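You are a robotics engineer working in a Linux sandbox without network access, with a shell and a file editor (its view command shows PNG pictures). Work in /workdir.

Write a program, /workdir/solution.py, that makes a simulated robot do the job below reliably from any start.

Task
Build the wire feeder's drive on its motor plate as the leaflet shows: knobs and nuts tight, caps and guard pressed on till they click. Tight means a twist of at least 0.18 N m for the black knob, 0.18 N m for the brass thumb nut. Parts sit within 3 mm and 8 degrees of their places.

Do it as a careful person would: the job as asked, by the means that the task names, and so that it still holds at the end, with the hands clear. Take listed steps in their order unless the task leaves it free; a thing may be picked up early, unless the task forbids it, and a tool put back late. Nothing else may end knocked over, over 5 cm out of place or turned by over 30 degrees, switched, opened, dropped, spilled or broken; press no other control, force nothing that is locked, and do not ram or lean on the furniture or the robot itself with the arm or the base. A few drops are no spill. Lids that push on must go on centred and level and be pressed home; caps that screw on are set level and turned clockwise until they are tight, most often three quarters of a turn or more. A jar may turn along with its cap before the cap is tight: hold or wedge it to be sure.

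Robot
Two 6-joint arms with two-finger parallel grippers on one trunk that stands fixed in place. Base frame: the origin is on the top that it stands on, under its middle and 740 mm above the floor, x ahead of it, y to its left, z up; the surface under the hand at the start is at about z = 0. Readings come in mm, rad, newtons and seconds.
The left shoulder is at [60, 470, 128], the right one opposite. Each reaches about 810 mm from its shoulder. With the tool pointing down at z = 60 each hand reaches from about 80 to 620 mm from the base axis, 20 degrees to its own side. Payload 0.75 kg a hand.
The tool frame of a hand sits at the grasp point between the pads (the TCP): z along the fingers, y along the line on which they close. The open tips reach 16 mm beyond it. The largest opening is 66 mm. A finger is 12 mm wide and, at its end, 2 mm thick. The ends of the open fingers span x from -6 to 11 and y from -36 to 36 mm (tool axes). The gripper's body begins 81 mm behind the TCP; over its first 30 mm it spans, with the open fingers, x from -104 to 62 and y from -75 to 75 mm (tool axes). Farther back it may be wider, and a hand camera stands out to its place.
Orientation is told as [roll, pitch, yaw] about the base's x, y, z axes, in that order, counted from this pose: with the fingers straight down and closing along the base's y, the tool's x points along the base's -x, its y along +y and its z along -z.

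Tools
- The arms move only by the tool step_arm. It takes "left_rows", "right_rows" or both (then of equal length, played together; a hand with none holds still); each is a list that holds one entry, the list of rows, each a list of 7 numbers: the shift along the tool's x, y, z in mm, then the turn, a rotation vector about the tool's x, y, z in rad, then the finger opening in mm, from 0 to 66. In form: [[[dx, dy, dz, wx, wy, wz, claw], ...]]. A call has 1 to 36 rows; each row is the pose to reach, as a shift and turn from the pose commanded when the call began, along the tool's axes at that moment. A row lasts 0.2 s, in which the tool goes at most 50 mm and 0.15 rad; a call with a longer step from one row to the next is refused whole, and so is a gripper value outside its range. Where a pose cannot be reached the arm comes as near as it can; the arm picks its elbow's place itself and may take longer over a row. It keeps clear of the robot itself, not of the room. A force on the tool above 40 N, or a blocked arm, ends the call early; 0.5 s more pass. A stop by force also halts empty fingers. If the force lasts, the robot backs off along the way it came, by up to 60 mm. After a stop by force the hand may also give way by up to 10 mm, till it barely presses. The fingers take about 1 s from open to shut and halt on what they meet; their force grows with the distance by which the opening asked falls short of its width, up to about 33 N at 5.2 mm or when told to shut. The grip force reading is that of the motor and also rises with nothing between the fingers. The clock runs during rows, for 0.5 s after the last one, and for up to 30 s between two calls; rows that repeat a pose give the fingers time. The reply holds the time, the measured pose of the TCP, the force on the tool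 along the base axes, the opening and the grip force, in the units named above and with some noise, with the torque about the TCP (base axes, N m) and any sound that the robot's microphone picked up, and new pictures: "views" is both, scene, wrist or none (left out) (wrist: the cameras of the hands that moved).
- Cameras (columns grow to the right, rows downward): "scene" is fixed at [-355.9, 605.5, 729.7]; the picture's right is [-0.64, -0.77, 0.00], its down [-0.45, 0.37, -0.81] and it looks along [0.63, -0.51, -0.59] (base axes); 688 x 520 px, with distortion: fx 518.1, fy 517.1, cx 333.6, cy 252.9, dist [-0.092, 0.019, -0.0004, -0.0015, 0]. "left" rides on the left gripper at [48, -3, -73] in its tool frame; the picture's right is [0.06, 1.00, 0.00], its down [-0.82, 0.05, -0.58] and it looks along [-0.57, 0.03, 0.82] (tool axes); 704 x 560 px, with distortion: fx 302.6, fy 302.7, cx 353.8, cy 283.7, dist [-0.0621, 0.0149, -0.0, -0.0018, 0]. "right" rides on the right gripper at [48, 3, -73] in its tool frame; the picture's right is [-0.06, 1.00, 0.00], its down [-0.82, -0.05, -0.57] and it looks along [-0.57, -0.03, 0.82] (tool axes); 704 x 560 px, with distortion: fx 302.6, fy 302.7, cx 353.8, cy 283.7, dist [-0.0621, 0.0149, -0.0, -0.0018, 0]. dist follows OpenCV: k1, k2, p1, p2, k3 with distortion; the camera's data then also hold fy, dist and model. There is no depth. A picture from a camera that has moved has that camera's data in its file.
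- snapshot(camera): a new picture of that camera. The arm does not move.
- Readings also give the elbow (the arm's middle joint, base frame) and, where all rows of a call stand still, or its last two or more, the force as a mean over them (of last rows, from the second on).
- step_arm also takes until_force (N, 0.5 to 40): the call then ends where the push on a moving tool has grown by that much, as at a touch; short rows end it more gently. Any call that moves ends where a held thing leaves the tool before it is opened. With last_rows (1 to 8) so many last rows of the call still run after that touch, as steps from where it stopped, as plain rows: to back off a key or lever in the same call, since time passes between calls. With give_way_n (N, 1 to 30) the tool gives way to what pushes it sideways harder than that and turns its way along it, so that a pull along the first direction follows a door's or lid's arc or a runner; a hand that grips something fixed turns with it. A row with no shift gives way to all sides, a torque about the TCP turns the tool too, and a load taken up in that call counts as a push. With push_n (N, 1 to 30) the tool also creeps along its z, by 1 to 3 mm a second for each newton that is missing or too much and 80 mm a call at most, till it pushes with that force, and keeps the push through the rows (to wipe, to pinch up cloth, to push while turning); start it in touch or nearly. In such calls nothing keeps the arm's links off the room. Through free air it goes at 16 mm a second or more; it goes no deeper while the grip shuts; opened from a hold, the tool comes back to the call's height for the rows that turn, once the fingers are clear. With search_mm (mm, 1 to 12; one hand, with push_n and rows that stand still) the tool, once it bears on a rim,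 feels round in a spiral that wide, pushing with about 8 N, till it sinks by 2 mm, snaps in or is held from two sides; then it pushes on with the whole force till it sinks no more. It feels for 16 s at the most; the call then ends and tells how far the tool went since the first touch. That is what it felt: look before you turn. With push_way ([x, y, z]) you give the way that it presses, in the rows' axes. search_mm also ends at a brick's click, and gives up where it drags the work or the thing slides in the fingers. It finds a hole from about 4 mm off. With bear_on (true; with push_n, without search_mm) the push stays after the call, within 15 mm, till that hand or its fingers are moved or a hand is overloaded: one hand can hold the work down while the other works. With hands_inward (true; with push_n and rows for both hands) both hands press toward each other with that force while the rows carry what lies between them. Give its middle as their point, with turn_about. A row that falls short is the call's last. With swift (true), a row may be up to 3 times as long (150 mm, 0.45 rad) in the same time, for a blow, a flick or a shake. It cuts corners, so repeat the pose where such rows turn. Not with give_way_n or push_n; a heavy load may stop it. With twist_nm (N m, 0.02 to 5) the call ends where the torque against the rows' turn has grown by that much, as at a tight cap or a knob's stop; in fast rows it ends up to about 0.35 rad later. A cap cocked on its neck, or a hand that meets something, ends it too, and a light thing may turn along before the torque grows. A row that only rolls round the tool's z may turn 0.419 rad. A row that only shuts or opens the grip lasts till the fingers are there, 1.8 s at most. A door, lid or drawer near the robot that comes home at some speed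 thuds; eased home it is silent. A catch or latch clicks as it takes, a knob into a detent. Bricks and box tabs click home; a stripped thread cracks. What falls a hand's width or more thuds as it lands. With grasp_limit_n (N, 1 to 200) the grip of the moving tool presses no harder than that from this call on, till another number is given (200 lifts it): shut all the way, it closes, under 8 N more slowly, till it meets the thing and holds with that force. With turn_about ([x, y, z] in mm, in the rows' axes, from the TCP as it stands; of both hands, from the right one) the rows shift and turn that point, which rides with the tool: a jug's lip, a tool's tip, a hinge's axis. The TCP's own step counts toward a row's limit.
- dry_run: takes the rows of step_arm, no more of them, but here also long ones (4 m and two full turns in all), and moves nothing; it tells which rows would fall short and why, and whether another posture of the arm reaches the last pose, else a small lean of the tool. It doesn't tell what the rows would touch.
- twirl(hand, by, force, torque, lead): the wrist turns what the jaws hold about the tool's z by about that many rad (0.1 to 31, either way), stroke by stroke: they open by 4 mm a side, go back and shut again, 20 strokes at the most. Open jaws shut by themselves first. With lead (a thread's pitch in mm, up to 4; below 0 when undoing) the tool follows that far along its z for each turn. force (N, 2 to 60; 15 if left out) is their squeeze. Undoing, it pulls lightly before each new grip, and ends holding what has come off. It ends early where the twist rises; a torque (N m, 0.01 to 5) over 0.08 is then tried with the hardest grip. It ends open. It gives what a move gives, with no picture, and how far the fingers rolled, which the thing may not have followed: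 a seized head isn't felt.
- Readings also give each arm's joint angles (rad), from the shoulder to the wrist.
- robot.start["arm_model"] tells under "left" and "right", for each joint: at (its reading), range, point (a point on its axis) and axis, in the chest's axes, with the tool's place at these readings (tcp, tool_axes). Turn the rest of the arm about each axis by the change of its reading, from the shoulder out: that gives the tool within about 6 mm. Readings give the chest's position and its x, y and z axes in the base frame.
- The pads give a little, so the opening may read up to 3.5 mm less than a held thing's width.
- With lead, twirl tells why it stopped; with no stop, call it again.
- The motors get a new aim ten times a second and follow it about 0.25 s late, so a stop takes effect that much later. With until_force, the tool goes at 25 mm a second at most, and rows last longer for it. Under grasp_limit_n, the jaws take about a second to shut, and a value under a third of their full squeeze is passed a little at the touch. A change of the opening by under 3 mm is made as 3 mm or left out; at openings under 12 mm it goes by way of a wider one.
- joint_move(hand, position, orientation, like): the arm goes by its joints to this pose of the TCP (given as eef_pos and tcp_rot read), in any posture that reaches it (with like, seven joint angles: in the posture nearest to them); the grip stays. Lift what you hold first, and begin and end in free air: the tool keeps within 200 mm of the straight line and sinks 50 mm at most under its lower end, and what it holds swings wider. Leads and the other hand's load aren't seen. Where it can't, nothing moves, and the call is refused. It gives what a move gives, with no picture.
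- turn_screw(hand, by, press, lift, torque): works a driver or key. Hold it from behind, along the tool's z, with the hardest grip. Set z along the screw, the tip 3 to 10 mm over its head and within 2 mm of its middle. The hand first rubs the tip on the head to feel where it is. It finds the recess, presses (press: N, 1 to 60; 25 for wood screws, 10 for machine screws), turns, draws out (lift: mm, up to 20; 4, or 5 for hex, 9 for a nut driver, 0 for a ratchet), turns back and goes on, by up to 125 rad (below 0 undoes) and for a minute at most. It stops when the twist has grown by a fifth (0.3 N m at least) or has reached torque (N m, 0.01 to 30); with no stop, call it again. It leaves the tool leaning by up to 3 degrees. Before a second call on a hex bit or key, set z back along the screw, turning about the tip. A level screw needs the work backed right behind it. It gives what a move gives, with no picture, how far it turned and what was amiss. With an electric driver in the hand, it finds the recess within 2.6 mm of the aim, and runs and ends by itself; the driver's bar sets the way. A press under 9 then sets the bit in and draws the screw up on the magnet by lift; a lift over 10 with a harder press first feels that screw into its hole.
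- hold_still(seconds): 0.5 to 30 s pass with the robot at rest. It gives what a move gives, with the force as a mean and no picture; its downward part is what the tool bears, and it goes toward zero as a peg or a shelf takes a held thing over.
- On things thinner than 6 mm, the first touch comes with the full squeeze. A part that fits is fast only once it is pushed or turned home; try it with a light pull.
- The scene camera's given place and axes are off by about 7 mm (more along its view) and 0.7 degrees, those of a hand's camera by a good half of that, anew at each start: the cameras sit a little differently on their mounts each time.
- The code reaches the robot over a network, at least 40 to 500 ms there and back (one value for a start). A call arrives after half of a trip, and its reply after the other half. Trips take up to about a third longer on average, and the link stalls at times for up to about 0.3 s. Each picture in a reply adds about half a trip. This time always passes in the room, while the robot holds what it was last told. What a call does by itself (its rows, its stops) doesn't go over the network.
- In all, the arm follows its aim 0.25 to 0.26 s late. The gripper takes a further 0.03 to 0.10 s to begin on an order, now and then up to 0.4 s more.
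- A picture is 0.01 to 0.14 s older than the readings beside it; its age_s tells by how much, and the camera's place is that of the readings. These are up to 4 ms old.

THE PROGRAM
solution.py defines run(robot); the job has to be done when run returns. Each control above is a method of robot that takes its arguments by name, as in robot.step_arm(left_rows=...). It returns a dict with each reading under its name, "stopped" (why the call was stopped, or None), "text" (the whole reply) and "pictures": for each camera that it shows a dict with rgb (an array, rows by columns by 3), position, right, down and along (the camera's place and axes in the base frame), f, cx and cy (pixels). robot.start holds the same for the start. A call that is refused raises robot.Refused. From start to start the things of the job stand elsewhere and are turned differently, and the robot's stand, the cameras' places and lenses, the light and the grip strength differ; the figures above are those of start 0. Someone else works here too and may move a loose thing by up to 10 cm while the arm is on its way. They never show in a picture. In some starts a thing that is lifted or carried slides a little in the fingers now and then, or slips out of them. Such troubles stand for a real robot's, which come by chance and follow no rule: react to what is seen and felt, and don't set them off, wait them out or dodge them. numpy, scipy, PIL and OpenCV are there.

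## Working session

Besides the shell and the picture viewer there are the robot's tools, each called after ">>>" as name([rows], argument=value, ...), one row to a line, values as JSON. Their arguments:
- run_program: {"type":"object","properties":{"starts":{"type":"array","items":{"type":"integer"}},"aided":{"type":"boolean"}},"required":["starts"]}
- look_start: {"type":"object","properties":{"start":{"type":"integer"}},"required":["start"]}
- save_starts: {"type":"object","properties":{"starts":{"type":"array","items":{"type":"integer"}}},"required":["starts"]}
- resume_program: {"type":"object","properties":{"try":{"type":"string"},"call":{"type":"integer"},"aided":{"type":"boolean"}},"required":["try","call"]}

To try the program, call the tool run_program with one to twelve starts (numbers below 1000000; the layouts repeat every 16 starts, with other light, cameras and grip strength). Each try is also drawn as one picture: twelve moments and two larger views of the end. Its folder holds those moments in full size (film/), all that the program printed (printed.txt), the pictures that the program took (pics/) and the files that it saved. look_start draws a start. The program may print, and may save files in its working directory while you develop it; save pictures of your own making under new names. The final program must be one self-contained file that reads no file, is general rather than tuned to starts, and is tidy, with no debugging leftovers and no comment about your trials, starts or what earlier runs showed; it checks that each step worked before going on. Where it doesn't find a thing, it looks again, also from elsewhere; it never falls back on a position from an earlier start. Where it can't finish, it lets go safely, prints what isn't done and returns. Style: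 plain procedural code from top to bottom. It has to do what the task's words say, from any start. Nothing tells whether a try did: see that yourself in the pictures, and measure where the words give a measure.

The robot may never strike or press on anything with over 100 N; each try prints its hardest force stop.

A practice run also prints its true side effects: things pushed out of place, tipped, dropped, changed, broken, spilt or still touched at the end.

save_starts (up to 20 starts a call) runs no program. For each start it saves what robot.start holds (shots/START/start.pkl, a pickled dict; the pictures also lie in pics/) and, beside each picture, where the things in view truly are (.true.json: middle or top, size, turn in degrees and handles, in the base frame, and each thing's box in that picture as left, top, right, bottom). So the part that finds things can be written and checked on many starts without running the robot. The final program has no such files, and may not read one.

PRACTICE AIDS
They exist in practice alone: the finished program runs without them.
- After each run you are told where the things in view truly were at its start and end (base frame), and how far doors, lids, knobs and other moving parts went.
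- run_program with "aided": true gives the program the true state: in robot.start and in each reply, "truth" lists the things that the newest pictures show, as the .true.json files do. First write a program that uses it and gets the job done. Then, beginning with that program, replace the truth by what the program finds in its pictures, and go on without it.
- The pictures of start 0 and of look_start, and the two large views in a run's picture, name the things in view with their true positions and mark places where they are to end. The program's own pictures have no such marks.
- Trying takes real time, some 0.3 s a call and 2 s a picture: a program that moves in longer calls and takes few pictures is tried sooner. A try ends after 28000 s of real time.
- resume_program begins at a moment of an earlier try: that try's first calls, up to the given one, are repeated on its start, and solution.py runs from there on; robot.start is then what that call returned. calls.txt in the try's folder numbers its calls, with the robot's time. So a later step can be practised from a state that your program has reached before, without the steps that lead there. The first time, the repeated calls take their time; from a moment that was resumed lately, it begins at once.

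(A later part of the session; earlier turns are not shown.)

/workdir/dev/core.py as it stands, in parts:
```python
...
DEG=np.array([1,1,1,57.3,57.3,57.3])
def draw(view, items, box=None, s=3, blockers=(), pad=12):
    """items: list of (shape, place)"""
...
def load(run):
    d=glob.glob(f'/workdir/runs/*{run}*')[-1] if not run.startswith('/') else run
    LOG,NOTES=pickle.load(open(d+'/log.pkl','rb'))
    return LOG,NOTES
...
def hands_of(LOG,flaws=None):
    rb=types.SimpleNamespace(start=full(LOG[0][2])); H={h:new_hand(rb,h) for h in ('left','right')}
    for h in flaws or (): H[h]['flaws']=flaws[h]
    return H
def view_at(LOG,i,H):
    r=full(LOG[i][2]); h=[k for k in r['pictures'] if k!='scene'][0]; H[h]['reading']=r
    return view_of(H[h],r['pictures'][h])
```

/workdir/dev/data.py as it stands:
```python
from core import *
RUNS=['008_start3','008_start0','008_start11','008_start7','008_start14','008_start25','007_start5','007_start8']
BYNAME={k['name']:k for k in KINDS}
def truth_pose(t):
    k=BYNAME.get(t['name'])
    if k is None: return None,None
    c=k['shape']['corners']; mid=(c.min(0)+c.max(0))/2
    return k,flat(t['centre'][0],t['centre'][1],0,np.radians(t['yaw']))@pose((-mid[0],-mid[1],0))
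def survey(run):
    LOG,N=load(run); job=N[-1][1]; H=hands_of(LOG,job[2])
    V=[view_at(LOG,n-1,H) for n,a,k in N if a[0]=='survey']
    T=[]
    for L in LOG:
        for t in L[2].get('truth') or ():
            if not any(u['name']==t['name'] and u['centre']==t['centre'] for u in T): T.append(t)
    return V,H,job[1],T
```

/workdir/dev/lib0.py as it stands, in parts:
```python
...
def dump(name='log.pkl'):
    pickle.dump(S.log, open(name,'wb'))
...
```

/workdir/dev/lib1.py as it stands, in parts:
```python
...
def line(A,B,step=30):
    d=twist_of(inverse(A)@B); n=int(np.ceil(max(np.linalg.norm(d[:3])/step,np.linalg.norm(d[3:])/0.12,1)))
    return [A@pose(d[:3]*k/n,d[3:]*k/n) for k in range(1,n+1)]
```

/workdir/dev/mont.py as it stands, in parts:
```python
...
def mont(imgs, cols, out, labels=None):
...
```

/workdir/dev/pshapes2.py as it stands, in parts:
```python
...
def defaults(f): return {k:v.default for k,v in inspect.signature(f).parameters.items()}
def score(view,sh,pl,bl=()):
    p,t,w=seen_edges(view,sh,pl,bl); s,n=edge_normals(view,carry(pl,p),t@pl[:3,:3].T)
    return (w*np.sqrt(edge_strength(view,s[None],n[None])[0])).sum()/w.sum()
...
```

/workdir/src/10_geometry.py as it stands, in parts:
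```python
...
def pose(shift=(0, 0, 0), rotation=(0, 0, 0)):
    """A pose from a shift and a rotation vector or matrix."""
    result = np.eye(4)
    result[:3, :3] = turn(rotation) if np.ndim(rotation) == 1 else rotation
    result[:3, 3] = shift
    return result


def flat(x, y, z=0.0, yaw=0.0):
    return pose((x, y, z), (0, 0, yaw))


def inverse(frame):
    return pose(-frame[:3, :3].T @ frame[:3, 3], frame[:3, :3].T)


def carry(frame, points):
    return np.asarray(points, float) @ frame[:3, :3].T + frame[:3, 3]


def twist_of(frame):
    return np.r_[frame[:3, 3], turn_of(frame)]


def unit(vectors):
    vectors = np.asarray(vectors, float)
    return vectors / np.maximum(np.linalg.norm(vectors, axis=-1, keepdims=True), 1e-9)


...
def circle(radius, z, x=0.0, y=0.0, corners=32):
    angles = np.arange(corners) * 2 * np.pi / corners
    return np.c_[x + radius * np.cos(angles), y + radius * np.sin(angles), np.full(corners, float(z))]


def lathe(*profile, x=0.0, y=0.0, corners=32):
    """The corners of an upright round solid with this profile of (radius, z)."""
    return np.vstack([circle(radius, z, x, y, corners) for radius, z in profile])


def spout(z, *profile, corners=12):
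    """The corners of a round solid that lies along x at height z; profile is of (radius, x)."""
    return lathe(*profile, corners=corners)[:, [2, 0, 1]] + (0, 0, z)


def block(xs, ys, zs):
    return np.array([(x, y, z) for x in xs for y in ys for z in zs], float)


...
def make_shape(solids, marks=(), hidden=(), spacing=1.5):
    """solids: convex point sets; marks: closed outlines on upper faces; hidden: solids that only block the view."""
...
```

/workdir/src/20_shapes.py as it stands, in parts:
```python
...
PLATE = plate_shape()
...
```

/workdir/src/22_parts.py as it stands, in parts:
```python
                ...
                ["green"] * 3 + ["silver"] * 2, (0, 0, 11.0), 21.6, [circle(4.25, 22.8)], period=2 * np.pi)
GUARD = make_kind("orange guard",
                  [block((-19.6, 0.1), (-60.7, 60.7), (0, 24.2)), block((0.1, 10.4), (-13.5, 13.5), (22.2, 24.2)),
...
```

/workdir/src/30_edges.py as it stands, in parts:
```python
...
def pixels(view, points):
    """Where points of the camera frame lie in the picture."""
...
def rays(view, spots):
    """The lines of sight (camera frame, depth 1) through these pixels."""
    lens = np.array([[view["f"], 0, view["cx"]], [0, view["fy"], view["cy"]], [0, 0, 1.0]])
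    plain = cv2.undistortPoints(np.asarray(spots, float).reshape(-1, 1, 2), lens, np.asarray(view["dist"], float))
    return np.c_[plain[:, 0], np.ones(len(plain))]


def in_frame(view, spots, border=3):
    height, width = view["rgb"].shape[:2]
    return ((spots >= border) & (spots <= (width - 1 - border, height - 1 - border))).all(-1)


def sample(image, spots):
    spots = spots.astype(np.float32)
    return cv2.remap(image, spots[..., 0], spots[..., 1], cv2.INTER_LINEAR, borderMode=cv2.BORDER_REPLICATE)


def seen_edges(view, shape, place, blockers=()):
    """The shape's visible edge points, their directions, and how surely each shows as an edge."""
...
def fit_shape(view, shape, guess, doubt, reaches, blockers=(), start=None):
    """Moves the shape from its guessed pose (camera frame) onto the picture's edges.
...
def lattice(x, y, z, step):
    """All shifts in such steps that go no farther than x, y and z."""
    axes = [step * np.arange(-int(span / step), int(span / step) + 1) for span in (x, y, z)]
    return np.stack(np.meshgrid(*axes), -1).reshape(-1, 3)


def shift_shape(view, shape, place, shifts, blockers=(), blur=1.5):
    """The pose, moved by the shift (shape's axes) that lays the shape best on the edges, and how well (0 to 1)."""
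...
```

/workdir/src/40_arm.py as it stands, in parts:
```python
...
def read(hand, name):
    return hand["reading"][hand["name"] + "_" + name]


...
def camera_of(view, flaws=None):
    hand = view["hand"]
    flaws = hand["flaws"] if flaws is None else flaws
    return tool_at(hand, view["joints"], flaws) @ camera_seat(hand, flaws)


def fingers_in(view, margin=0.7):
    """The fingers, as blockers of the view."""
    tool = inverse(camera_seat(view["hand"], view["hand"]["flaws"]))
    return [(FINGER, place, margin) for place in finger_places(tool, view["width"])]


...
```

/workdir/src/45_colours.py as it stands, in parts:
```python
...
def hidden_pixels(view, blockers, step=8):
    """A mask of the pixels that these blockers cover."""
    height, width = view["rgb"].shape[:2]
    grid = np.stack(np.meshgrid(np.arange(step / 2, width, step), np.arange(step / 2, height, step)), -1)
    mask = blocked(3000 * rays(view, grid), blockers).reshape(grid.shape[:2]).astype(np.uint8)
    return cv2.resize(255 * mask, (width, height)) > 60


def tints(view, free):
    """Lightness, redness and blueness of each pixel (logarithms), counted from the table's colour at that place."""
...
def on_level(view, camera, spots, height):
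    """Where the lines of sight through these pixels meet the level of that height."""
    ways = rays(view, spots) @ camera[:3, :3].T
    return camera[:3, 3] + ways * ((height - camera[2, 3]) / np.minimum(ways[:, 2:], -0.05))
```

```bash
cd /workdir/dev && sed -i 's/"orange guard"/"orange gear guard"/' ../src/22_parts.py && python3 - <<'EOF'
import re
s=open('data.py').read()
s=s.replace("np.radians(t['yaw']))@","np.radians(t['yaw']+(90 if 'guard' in t['name'] else 0)))@")
open('data.py','w').write(s)
EOF
cat > colstat.py <<'EOF'
from data import *
def paint(view,kind,place):
    lab=np.zeros(view['rgb'].shape[:2],np.uint8); names=[]
    order=sorted(kind['solids'],key=lambda s:-np.linalg.norm(carry(place,s[0].mean(0))))
    for pts,col in [*order,*kind['coats']]:
        if col not in names: names.append(col)
        u=pixels(view,carry(place,pts)); cv2.fillConvexPoly(lab,cv2.convexHull(np.round(u*16).astype(np.int32)),1+names.index(col),shift=4)
    return lab,names
OUT=[];crops={}
for r in RUNS:
    V,H,P,T=survey(r)
    for vi,v in enumerate(V):
        cam=camera_of(v); B=fingers_in(v,3.0)+[(PLATE,inverse(cam)@P,2.0)]
        free=~hidden_pixels(v,B); tt=tints(v,free)
        for t in T:
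            k,pl=truth_pose(t)
            c=carry(inverse(cam),t['centre']); u=pixels(v,c)
            if not in_frame(v,u,25) or c[2]<0 or np.linalg.norm(c)>520: continue
            best=None
            for half in ((0,np.pi) if k['period']>4 else (0,)):
                mid=np.r_[t['centre'][:2],0]; g=inverse(cam)@pose(mid)@flat(0,0,0,half)@pose(-mid)@pl
                st,_=shift_shape(v,k['shape'],g,lattice(9,9,0,1.0),B)
                f=fit_shape(v,k['shape'],st,[3,3,.5,.005,.005,.05],(2,1.5,1.5),B)
                if best is None or f[1]>best[1]: best=f
            lab,names=paint(v,k,best[0])
            if (~free)[lab>0].mean()>0.02: continue
            for j,nm in enumerate(names):
                m=cv2.erode((lab==j+1).astype(np.uint8),np.ones((2,2)))>0
                if m.sum()>3: OUT.append((r,v['hand']['name'],vi,k['name'],nm,best[1],tt[m],np.linalg.norm(c)))
            ring=(cv2.dilate((lab>0).astype(np.uint8),np.ones((13,13)))>0)&~(cv2.dilate((lab>0).astype(np.uint8),np.ones((5,5)))>0)&free
            OUT.append((r,v['hand']['name'],vi,k['name'],'ring',best[1],tt[ring],np.linalg.norm(c)))
pickle.dump(OUT,open('/tmp/col.pkl','wb'))
import collections
D=collections.defaultdict(list)
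for o in OUT: D[o[3],o[4]].append(o)
for key in sorted(D):
    med=np.array([np.median(o[6],0) for o in D[key]]); s=[o[5] for o in D[key]]
    print(key,len(med),'sup',np.percentile(s,[5,50]),'L',np.percentile(med[:,0],[2,50,98]),'R',np.percentile(med[:,1],[2,50,98]),'B',np.percentile(med[:,2],[2,50,98]))
EOF
time python3 colstat.py
```

```text
('black knob', 'dark') 33 sup [0.79 0.88] L [-1.09 -0.82 -0.3 ] R [-0.09 -0.03 -0.01] B [0.03 0.09 0.15]
('black knob', 'ring') 33 sup [0.79 0.88] L [-0.3  -0.09 -0.03] R [-0.01  0.    0.01] B [-0.02 -0.    0.01]
('black middle guide', 'dark') 11 sup [0.76 0.78] L [-1.22 -0.85 -0.5 ] R [-0.05 -0.02  0.02] B [0.01 0.06 0.12]
('black middle guide', 'ring') 11 sup [0.76 0.78] L [-0.22 -0.11 -0.03] R [-0.01 -0.    0.01] B [-0.02  0.    0.02]
('blue inlet guide', 'blue') 16 sup [0.64 0.7 ] L [-0.71 -0.52 -0.39] R [-0.41 -0.29 -0.22] B [0.39 0.55 0.68]
('blue inlet guide', 'ring') 16 sup [0.64 0.7 ] L [-0.24 -0.11 -0.05] R [-0.01 -0.    0.01] B [-0.02  0.01  0.02]
('brass outlet guide', 'brass') 19 sup [0.5  0.62] L [-0.71 -0.27 -0.08] R [0.02 0.07 0.17] B [-0.53 -0.35 -0.13]
('brass outlet guide', 'ring') 19 sup [0.5  0.62] L [-0.34 -0.1  -0.02] R [-0.01  0.    0.01] B [-0.02 -0.    0.01]
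('brass pinion', 'brass') 18 sup [0.52 0.66] L [-0.63 -0.35  0.12] R [-0.01  0.09  0.15] B [-0.47 -0.4  -0.12]
('brass pinion', 'ring') 18 sup [0.52 0.66] L [-0.16 -0.12 -0.04] R [-0.01 -0.    0.01] B [-0.02  0.    0.01]
('brass thumb nut', 'brass') 13 sup [0.63 0.74] L [-0.61 -0.16 -0.03] R [0.01 0.07 0.14] B [-0.45 -0.37 -0.21]
('brass thumb nut', 'ring') 13 sup [0.63 0.74] L [-0.44 -0.18 -0.09] R [-0.01  0.01  0.02] B [-0.03 -0.01  0.01]
('green pressure arm', 'green') 33 sup [0.66 0.73] L [-0.85 -0.62 -0.35] R [-0.37 -0.29 -0.21] B [-0.12 -0.07  0.02]
('green pressure arm', 'ring') 33 sup [0.66 0.73] L [-0.22 -0.11 -0.04] R [-0.01 -0.    0.01] B [-0.02 -0.    0.02]
('green pressure arm', 'silver') 33 sup [0.66 0.73] L [-0.47 -0.31 -0.08] R [-0.11 -0.06  0.01] B [-0.01  0.03  0.11]
('orange gear guard', 'orange') 4 sup [0.54 0.64] L [-0.73 -0.63 -0.33] R [0.52 0.55 0.57] B [-0.42 -0.37 -0.31]
('orange gear guard', 'ring') 4 sup [0.54 0.64] L [-0.17 -0.13 -0.09] R [0.01 0.02 0.03] B [-0.01 -0.01 -0.01]
('red cap', 'red') 27 sup [0.82 0.9 ] L [-0.69 -0.53 -0.39] R [0.55 0.67 0.87] B [0.   0.06 0.1 ]
('red cap', 'ring') 27 sup [0.82 0.9 ] L [-0.21 -0.08  0.01] R [-0.    0.01  0.02] B [-0.02 -0.    0.02]
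('silver pressure roll', 'dark') 33 sup [0.6  0.68] L [-0.69 -0.32  0.08] R [-0.1  -0.07 -0.01] B [0.02 0.11 0.18]
('silver pressure roll', 'ring') 33 sup [0.6  0.68] L [-0.15 -0.08 -0.04] R [-0.02 -0.    0.01] B [-0.02  0.    0.03]
('silver pressure roll', 'silver') 33 sup [0.6  0.68] L [-0.33  0.05  0.23] R [-0.09 -0.05 -0.  ] B [-0.    0.1   0.16]
('white gear', 'ring') 36 sup [0.48 0.6 ] L [-0.18 -0.06  0.04] R [-0.01 -0.    0.01] B [-0.02  0.    0.02]
('white gear', 'white') 36 sup [0.48 0.6 ] L [0.09 0.2  0.29] R [-0.07 -0.05 -0.03] B [0.05 0.08 0.1 ]
('yellow drive roll', 'brass') 35 sup [0.63 0.72] L [-0.17 -0.06  0.05] R [0.   0.06 0.12] B [-0.62 -0.33 -0.13]
('yellow drive roll', 'dark') 35 sup [0.63 0.72] L [-1.02 -0.81 -0.65] R [0.01 0.04 0.07] B [-0.14 -0.05  0.  ]
('yellow drive roll', 'ring') 35 sup [0.63 0.72] L [-0.18 -0.09  0.01] R [-0.01 -0.01  0.01] B [-0.01  0.    0.02]
real	0m13.834s
user	0m13.757s
sys	0m0.280s
```

```bash
cd /workdir/dev && cat > crops2.py <<'EOF'
from data import *
rows={k['name']:[] for k in KINDS}
for r in RUNS:
    V,H,P,T=survey(r)
    for vi,v in enumerate(V):
        cam=camera_of(v); B=fingers_in(v,3.0)+[(PLATE,inverse(cam)@P,2.0)]
        free=~hidden_pixels(v,B); tt=tints(v,free)
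        for t in T:
            c=carry(inverse(cam),t['centre']); u=pixels(v,c).astype(int)
            if not in_frame(v,u,32) or c[2]<0 or np.linalg.norm(c)>520 or not free[u[1],u[0]]: continue
            sl=np.s_[u[1]-30:u[1]+30,u[0]-30:u[0]+30]
            rows[t['name']].append((np.clip(v['rgb'][sl]*v['gain'],0,255),tt[sl]))
pickle.dump(rows,open('/tmp/crops.pkl','wb'))
ims=[]
for n in ('white gear','silver pressure roll','brass pinion','brass thumb nut','brass outlet guide','black knob','yellow drive roll','black middle guide'):
    R=rows[n]; idx=np.linspace(0,len(R)-1,16).astype(int)
    ims+=[up(R[i][0].astype(np.uint8),2) for i in idx]
mont(ims,16,'/workdir/pics/t.png')
EOF
python3 crops2.py
```

```text
(no output)
```

View /workdir/pics/t.png

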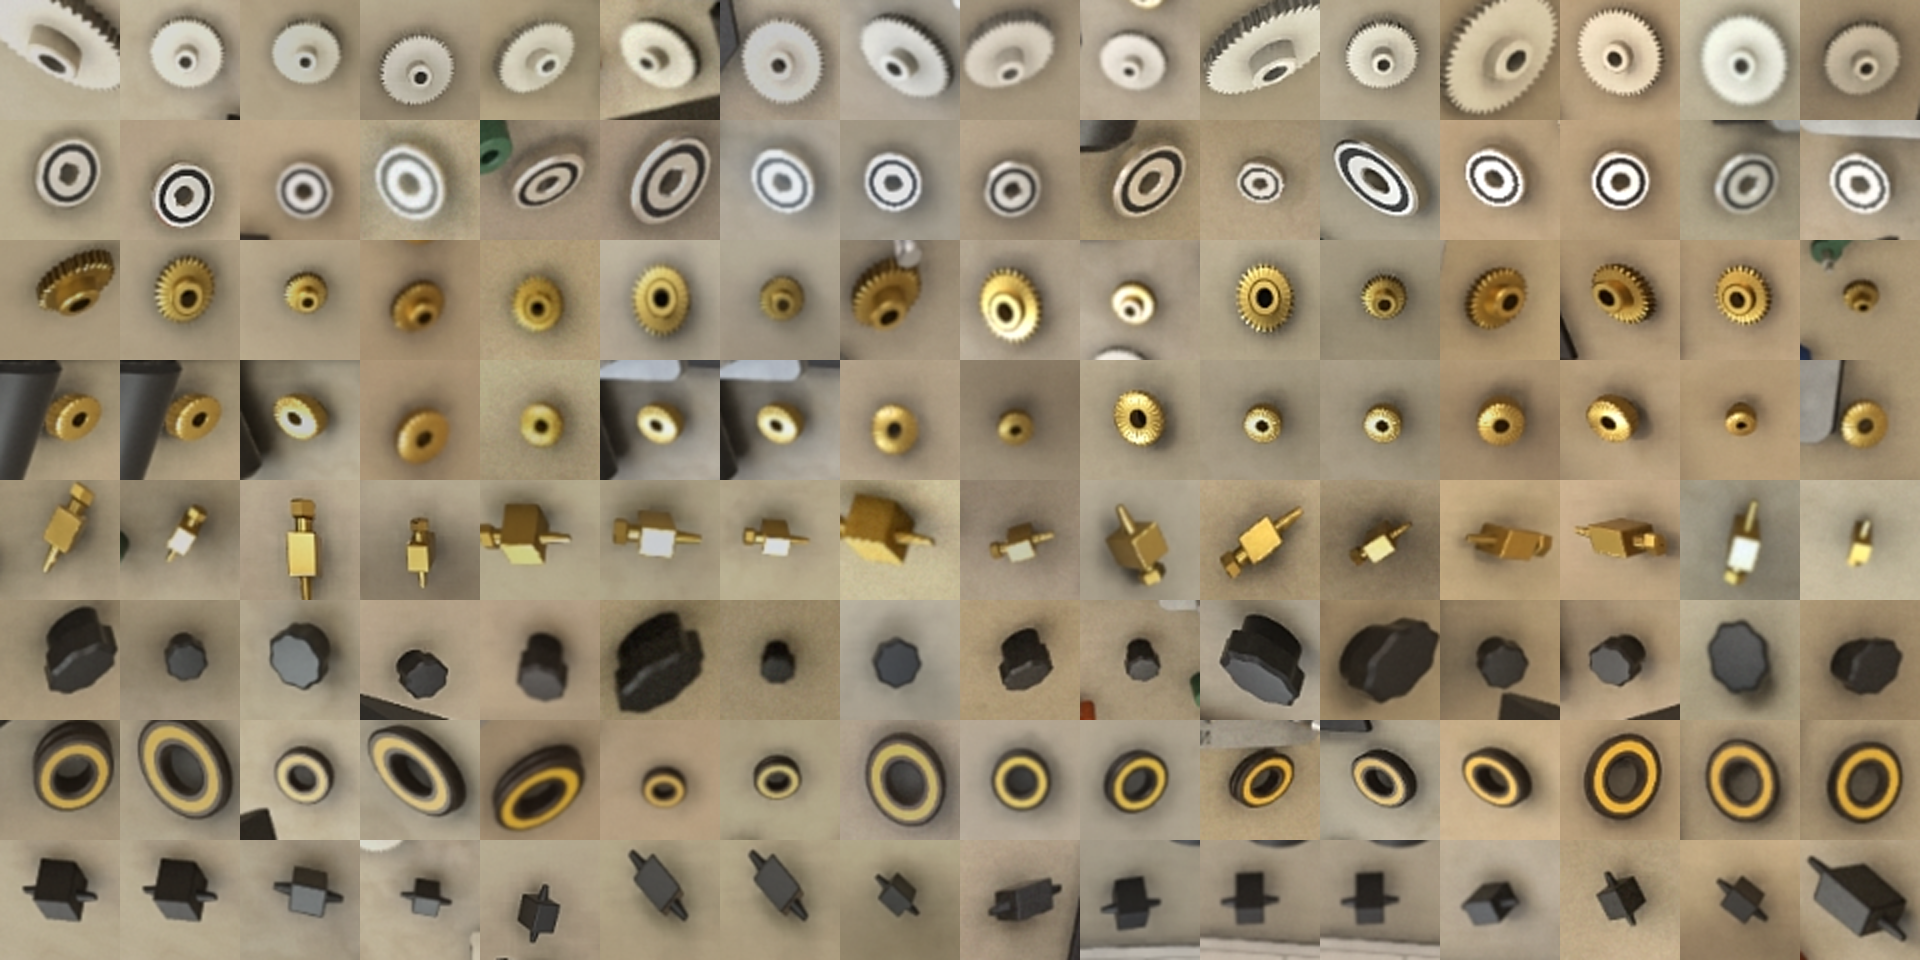

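```bash
cd /workdir/dev && cat > t.py <<'EOF'
from data import *
V,H,P,T=survey('008_start0')
ims=[]
for i in (0,4,5,2):
    v=V[i]; im=np.clip(v['rgb']*v['gain'],0,255).astype(np.uint8).copy()
    for x in range(0,704,50): cv2.line(im,(x,0),(x,6),(255,0,0)); cv2.putText(im,str(x),(x,16),0,0.3,(255,0,0))
    for y in range(0,560,50): cv2.line(im,(0,y),(6,y),(255,0,0)); cv2.putText(im,str(y),(8,y+3),0,0.3,(255,0,0))
    ims.append(im)
mont(ims,2,'/workdir/pics/t.png')
EOF
python3 t.py
```

```text
(no output)
```

View /workdir/pics/t.png

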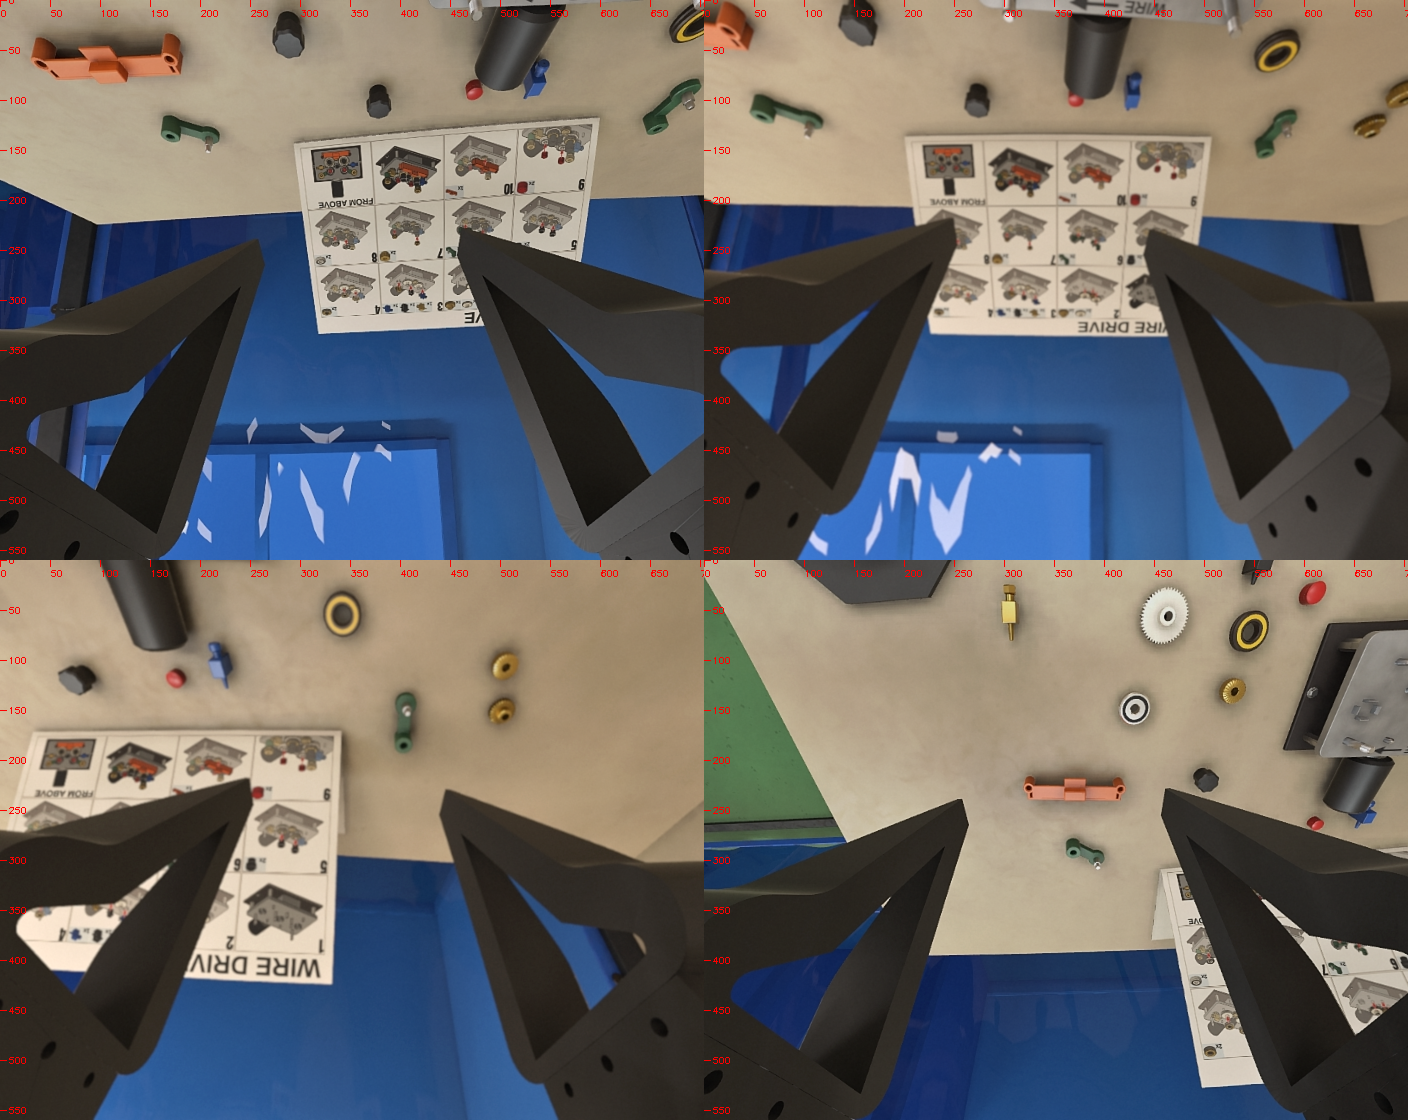

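```bash
cd /workdir/dev && cat > t.py <<'EOF'
from data import *
V,H,P,T=survey('008_start0')
def tri(obs):
    A=np.zeros((3,3));b=np.zeros(3)
    for i,u in obs:
        c=camera_of(V[i]); d=unit(c[:3,:3]@rays(V[i],[u])[0]); M=np.eye(3)-np.outer(d,d); A+=M; b+=M@c[:3,3]
    return np.linalg.solve(A,b)
BR=tri([(0,(295,142)),(4,(201,137)),(5,(34,171)),(2,(456,310))]);BL=tri([(0,(599,118)),(4,(508,136)),(5,(341,171))]);TR=tri([(0,(318,333)),(4,(227,334)),(2,(498,527))])
print(BR,BL,TR,np.linalg.norm(BR-BL),TR-BR,np.linalg.norm(TR-BR))
print(on_level(V[5],camera_of(V[5]),[(345,273)],0),on_level(V[2],camera_of(V[2]),[(448,379)],0))
# rectified leaflet
ex=unit(BL-BR); ey=unit(TR-BR); ey=unit(ey-ex*(ey@ex))
g=np.stack(np.meshgrid(np.arange(-20,440,0.5),np.arange(-20,320,0.5)),-1)
pts=BR+g[...,:1]*ex+g[...,1:]*ey
ims=[]
for i in (0,4):
    v=V[i]; im=np.clip(sample(v['rgb'],pixels(v,carry(inverse(camera_of(v)),pts)))*v['gain'],0,255).astype(np.uint8)
    for x in range(0,440,20): cv2.line(im,(40+2*x,0),(40+2*x,8),(255,0,0)); cv2.putText(im,str(x),(40+2*x,18),0,0.3,(255,0,0))
    for y in range(0,320,20): cv2.line(im,(0,40+2*y),(8,40+2*y),(255,0,0)); cv2.putText(im,str(y),(8,43+2*y),0,0.3,(255,0,0))
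    ims.append(im)
mont(ims,2,'/workdir/pics/t.png')
print(twist_of(P))
EOF
python3 t.py
```

```text
[ 537.31 -144.2     3.28] [509.37 276.12   2.83] [ 686.09 -134.25  264.47] 421.2520766007398 [148.78   9.95 261.2 ] 300.76388568310983
[[702.15 288.65   0.  ]] [[ 728.96 -130.32   -0.  ]]
[272.08 101.94  50.     0.     0.    -0.  ]
```

View /workdir/pics/t.png

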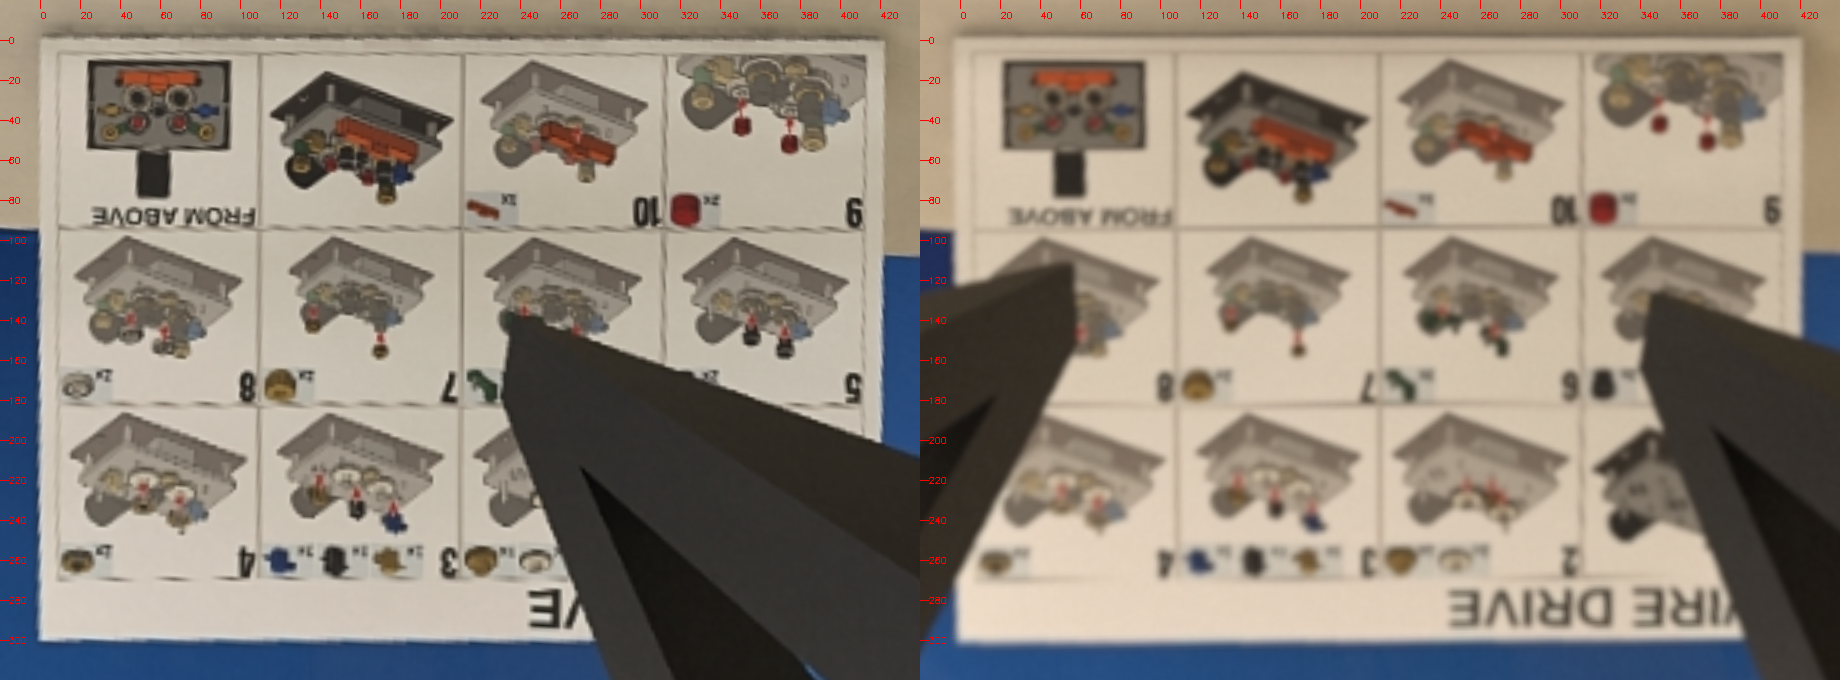

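```bash
cd /workdir/dev && cat > t.py <<'EOF'
from data import *
def leaflet_shape():
    def on_sheet(y,up): return np.c_[0.5*np.array(up)-0.3,y,3+0.866*np.array(up)]
    tent=np.array([(x,y,z) for x,z in ((0,3),(149.5,262),(192,0)) for y in (-210,210)],float)
    cells=[on_sheet((-w,w,w,-w),(a,a,b,b)) for w,a,b in ((202,7,269),(101,7,269),(202,94,182))]
    return make_shape([tent],cells,spacing=8.0)
L=leaflet_shape()
MAST=make_shape([lathe((50,0),(50,30),corners=24),np.vstack([circle(32,30,corners=12),circle(32,500,x=-100,corners=12)])],spacing=4)
BASE=make_shape([carry(flat(0,0,0,np.pi/8),lathe((125,0),(125,15),corners=8)),lathe((72,15),(72,128),corners=16)],spacing=4)
FOOT=make_shape([spout(-25, (22, 62), (22, 145), corners=16),block((-68, 68), (-118, 118), (-50, -44))],spacing=3)
ims=[]
for r in ('008_start0','008_start14'):
    V,H,P,T=survey(r)
    v=V[0]; cam=inverse(camera_of(v)); B=fingers_in(v,3); t0=time.time()
    tries=[shift_shape(v,L,cam@flat(530,y,0,yaw),lattice(80,52,0,5),B,3.0) for yaw in np.arange(-0.3,0.31,0.03) for y in (-200,-100,0,100,200)]
    st,sc=max(tries,key=lambda t:t[1]); pl,sup,_=fit_shape(v,L,st,[10,10,2,.005,.005,.03],(6,4,3,2),B)
    LP=camera_of(v)@pl; print(r,time.time()-t0,sc,sup,twist_of(LP)*DEG)
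    for i in (2,3,7):
        v=V[i]; cam=inverse(camera_of(v))
        ims.append(draw(v,[(L,cam@LP),(MAST,cam),(BASE,cam@flat(60,470)),(BASE,cam@flat(60,-470)),(FOOT,cam@P)],box=(0,0,704,400),s=1,blockers=fingers_in(v)))
mont(ims,3,'/workdir/pics/t.png')
EOF
python3 t.py
```

```text
008_start0 1.1873104572296143 0.45918240546193345 0.6711016987778163 [519.91  66.08   1.35  -0.13  -0.17   3.19]
008_start14 0.9813263416290283 0.477354104857187 0.6504955080620966 [538.15 110.52   2.79   0.03  -0.19  -1.56]
```

View /workdir/pics/t.png

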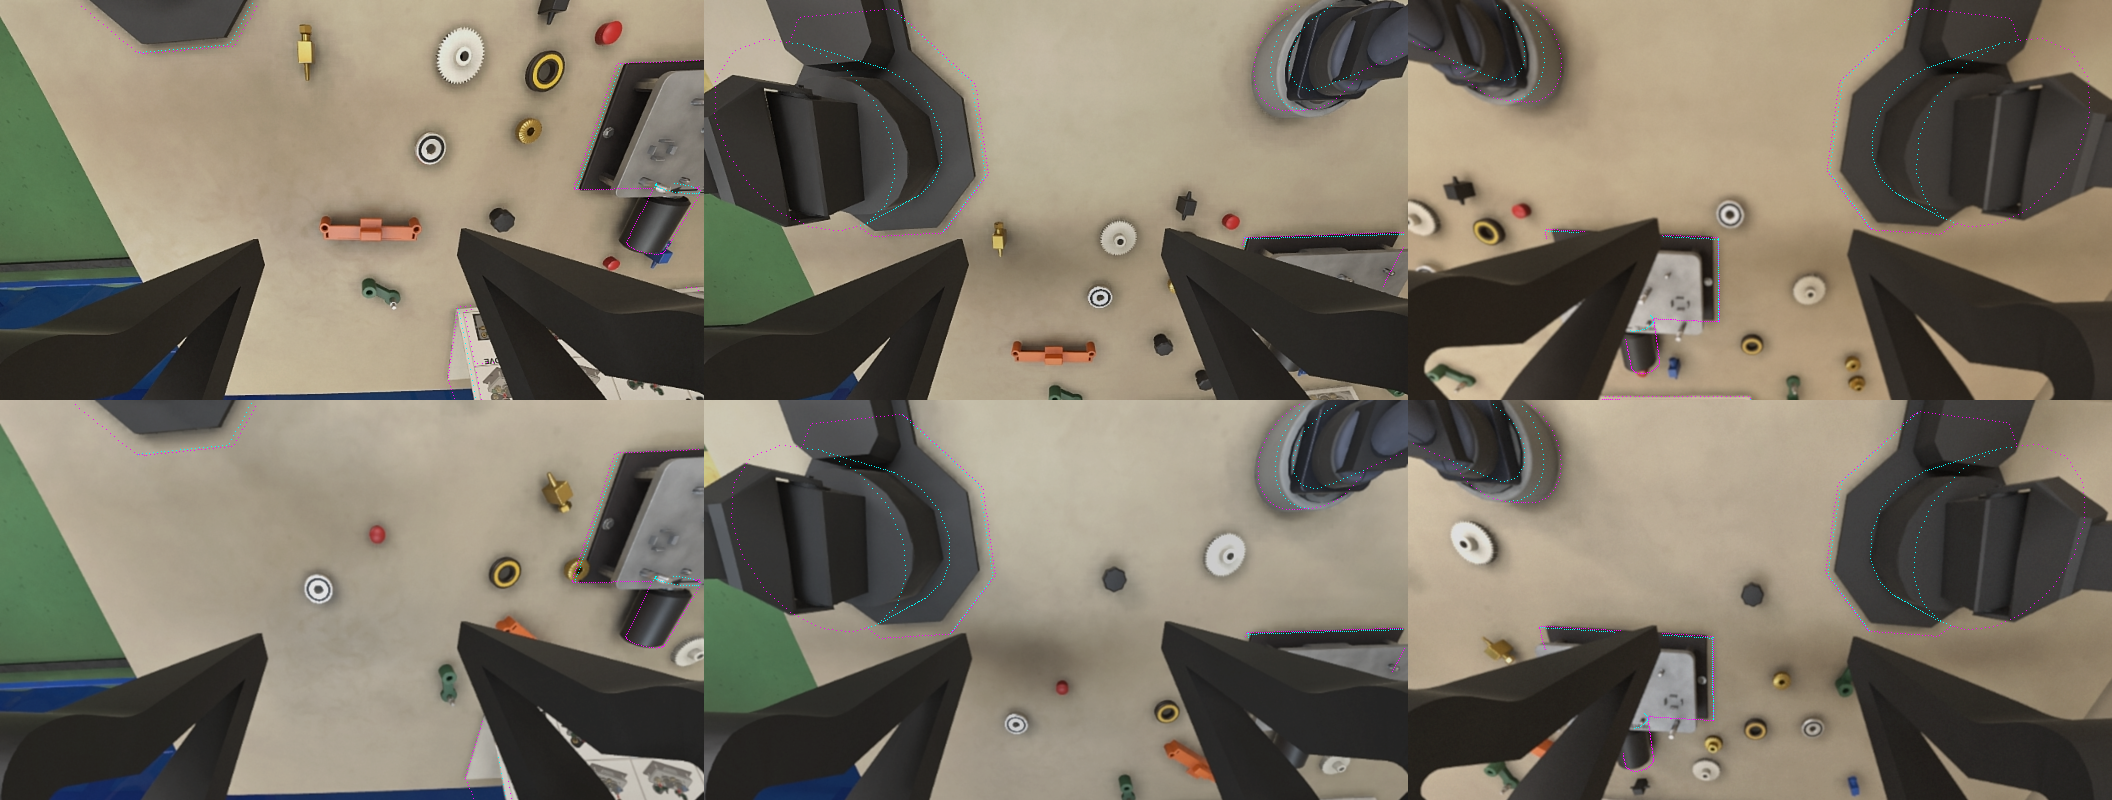

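```bash
cd /workdir/dev && cat > t.py <<'EOF'
from data import *
from pshapes2 import score, defaults
def foot(x=68,y=118,h=6,r=28,z=-22,e=145): return make_shape([spout(z, (r, 62), (r, e), corners=16),block((-x, x), (-y, y), (-50, -50+h))],hidden=[block((-62,62),(-100,100),(-8,0))],spacing=3)
def base(R=116,h=10): return make_shape([carry(flat(0,0,0,np.pi/8),lathe((R,0),(R,h),corners=8))],hidden=[lathe((72,15),(72,128),corners=16)],spacing=4)
VV=[];BB=[]
for r in ('008_start0','008_start14','008_start3'):
    LOG,N=load(r); job=N[-1][1]; H=hands_of(LOG,job[2])
    for i in range(1,62):
        if LOG[i][2].get('pictures'):
            v=view_at(LOG,i,H); cam=inverse(camera_of(v)); VV.append((v,cam@job[1]))
    for n,a,k in N:
        if a[0]=='survey':
            v=view_at(LOG,n-1,H); cam=inverse(camera_of(v)); 
            if len(seen_edges(v,base(),cam@flat(60,470*v['hand']['side']))[0])>40: BB.append((v,cam@flat(60,470*v['hand']['side'])))
def tune(f,VV,steps):
    P=defaults(f)
    def ev(P):
        sh=f(**P); s=[]
        for v,p in VV:
            try: s.append(score(v,sh,p,fingers_in(v,2)))
            except Exception: pass
        return np.nanmean(s)
    best=ev(P)
    for st in steps:
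        for k in P:
            for sg in (1,-1):
                for it in range(4):
                    Q=dict(P); Q[k]+=sg*st; s=ev(Q)
                    if s>best: best,P=s,Q
                    else: break
    return P,best
P,b=tune(foot,VV[::2],(2,1,1)); print(P,b); print(tune(base,BB,(3,2,1)))
mont([draw(v,[(foot(**P),p)],s=400,blockers=fingers_in(v)) for v,p in VV[1::5] if len(seen_edges(v,foot(**P),p)[0])>60],5,'/workdir/pics/t.png')
EOF
python3 t.py 2>&1 | grep -v -i warn
```

```text
{'x': 70, 'y': 110, 'h': 4, 'r': 33, 'z': -28, 'e': 140} 1.8347476444025714
({'R': 116, 'h': 10}, np.float64(1.337179967914908))
```

View /workdir/pics/t.png

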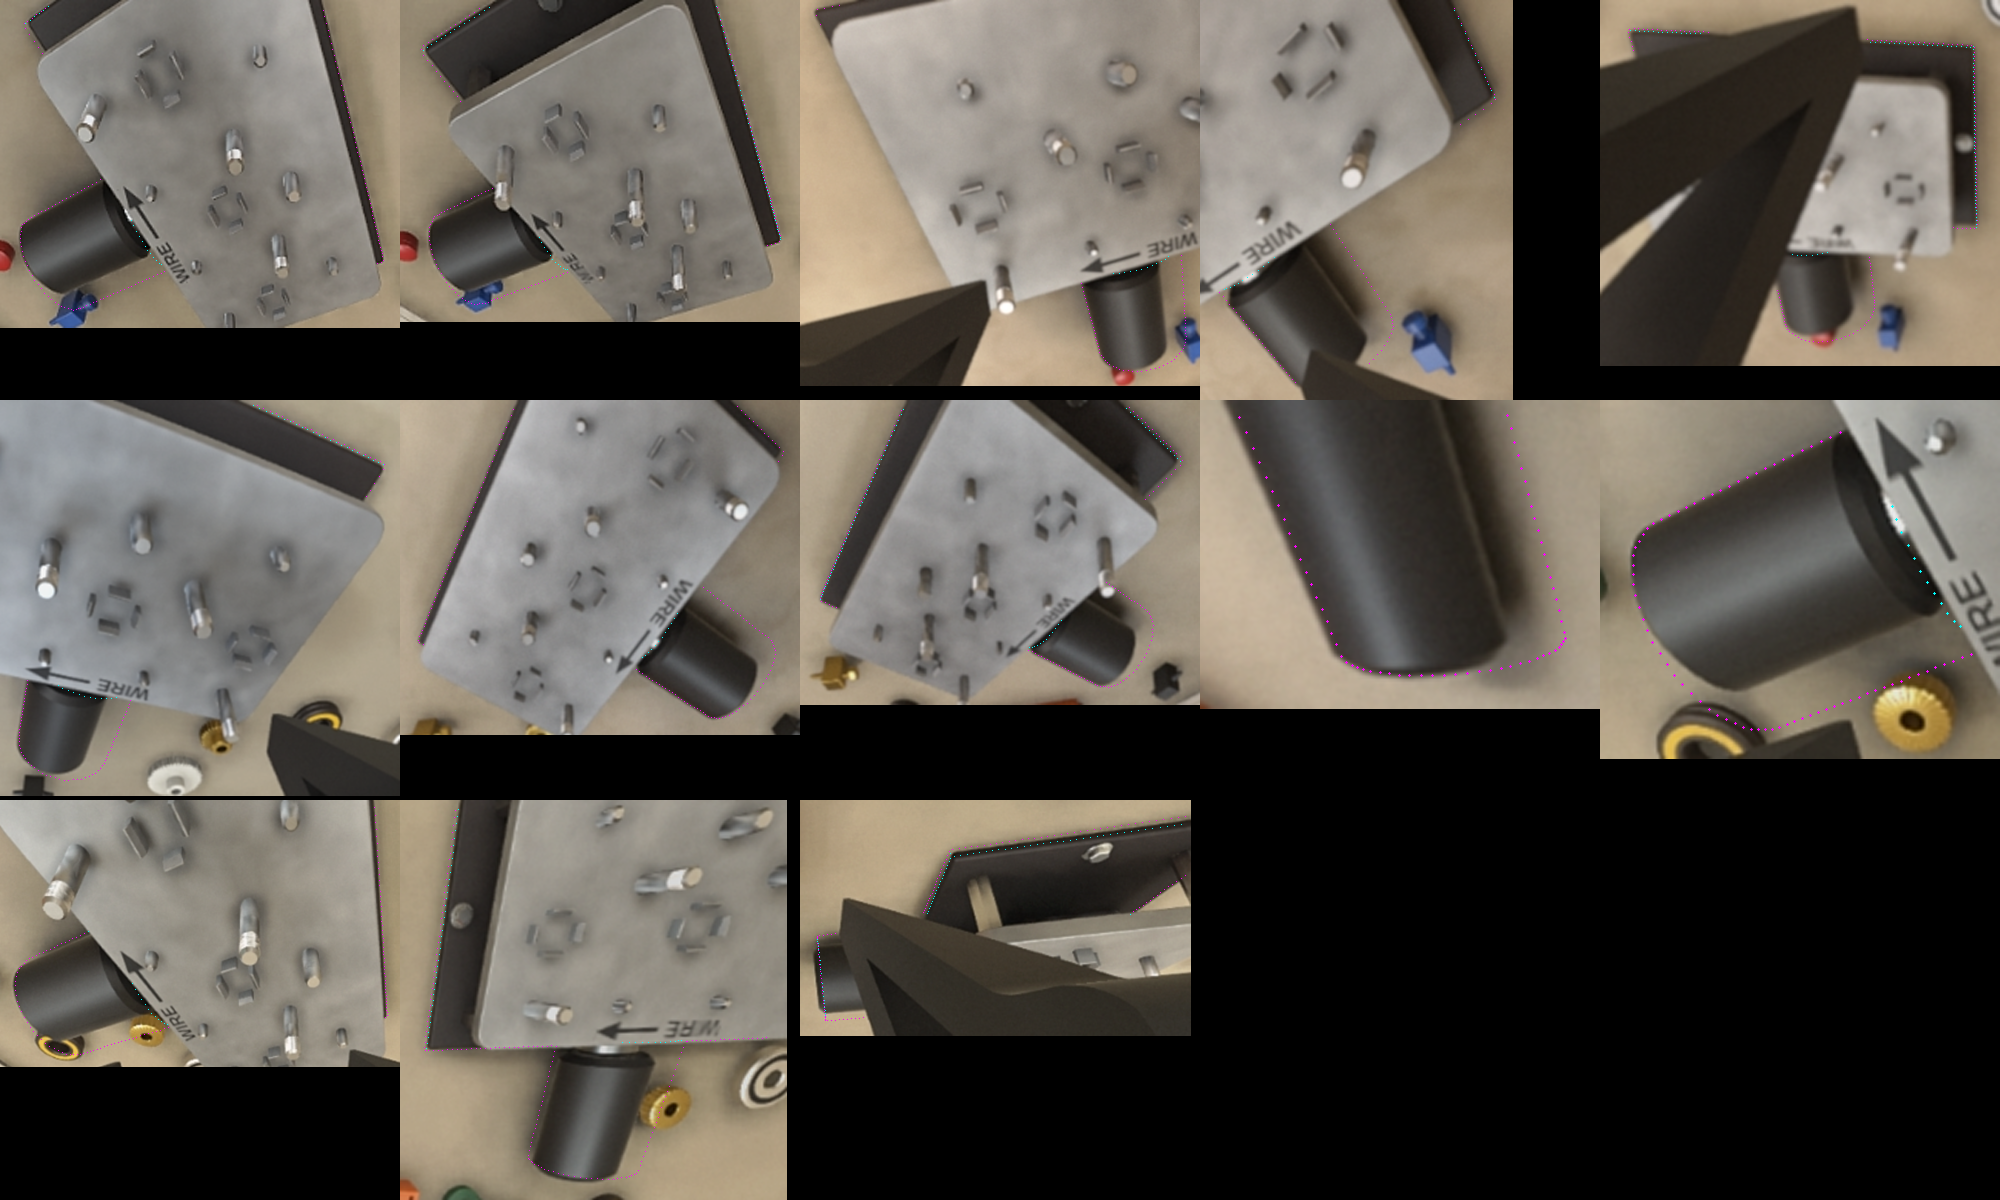

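```bash
cd /workdir/dev && sed -i 's/def foot(x=68,y=118,h=6,r=28,z=-22,e=145): return make_shape(\[spout(z, (r, 62), (r, e), corners=16)/def foot(x=70,y=110,h=4,r=24,z=-25,e=140,o=-8): return make_shape([spout(z, (r, 68), (r, e), corners=16)+(0,o,0)/; s/; print(tune(base,BB,(3,2,1)))//' t.py && python3 t.py 2>&1 | grep -v -i warn
```

```text
{'x': 70, 'y': 110, 'h': 4, 'r': 25, 'z': -24, 'e': 140, 'o': -8} 2.5909659504023863
```

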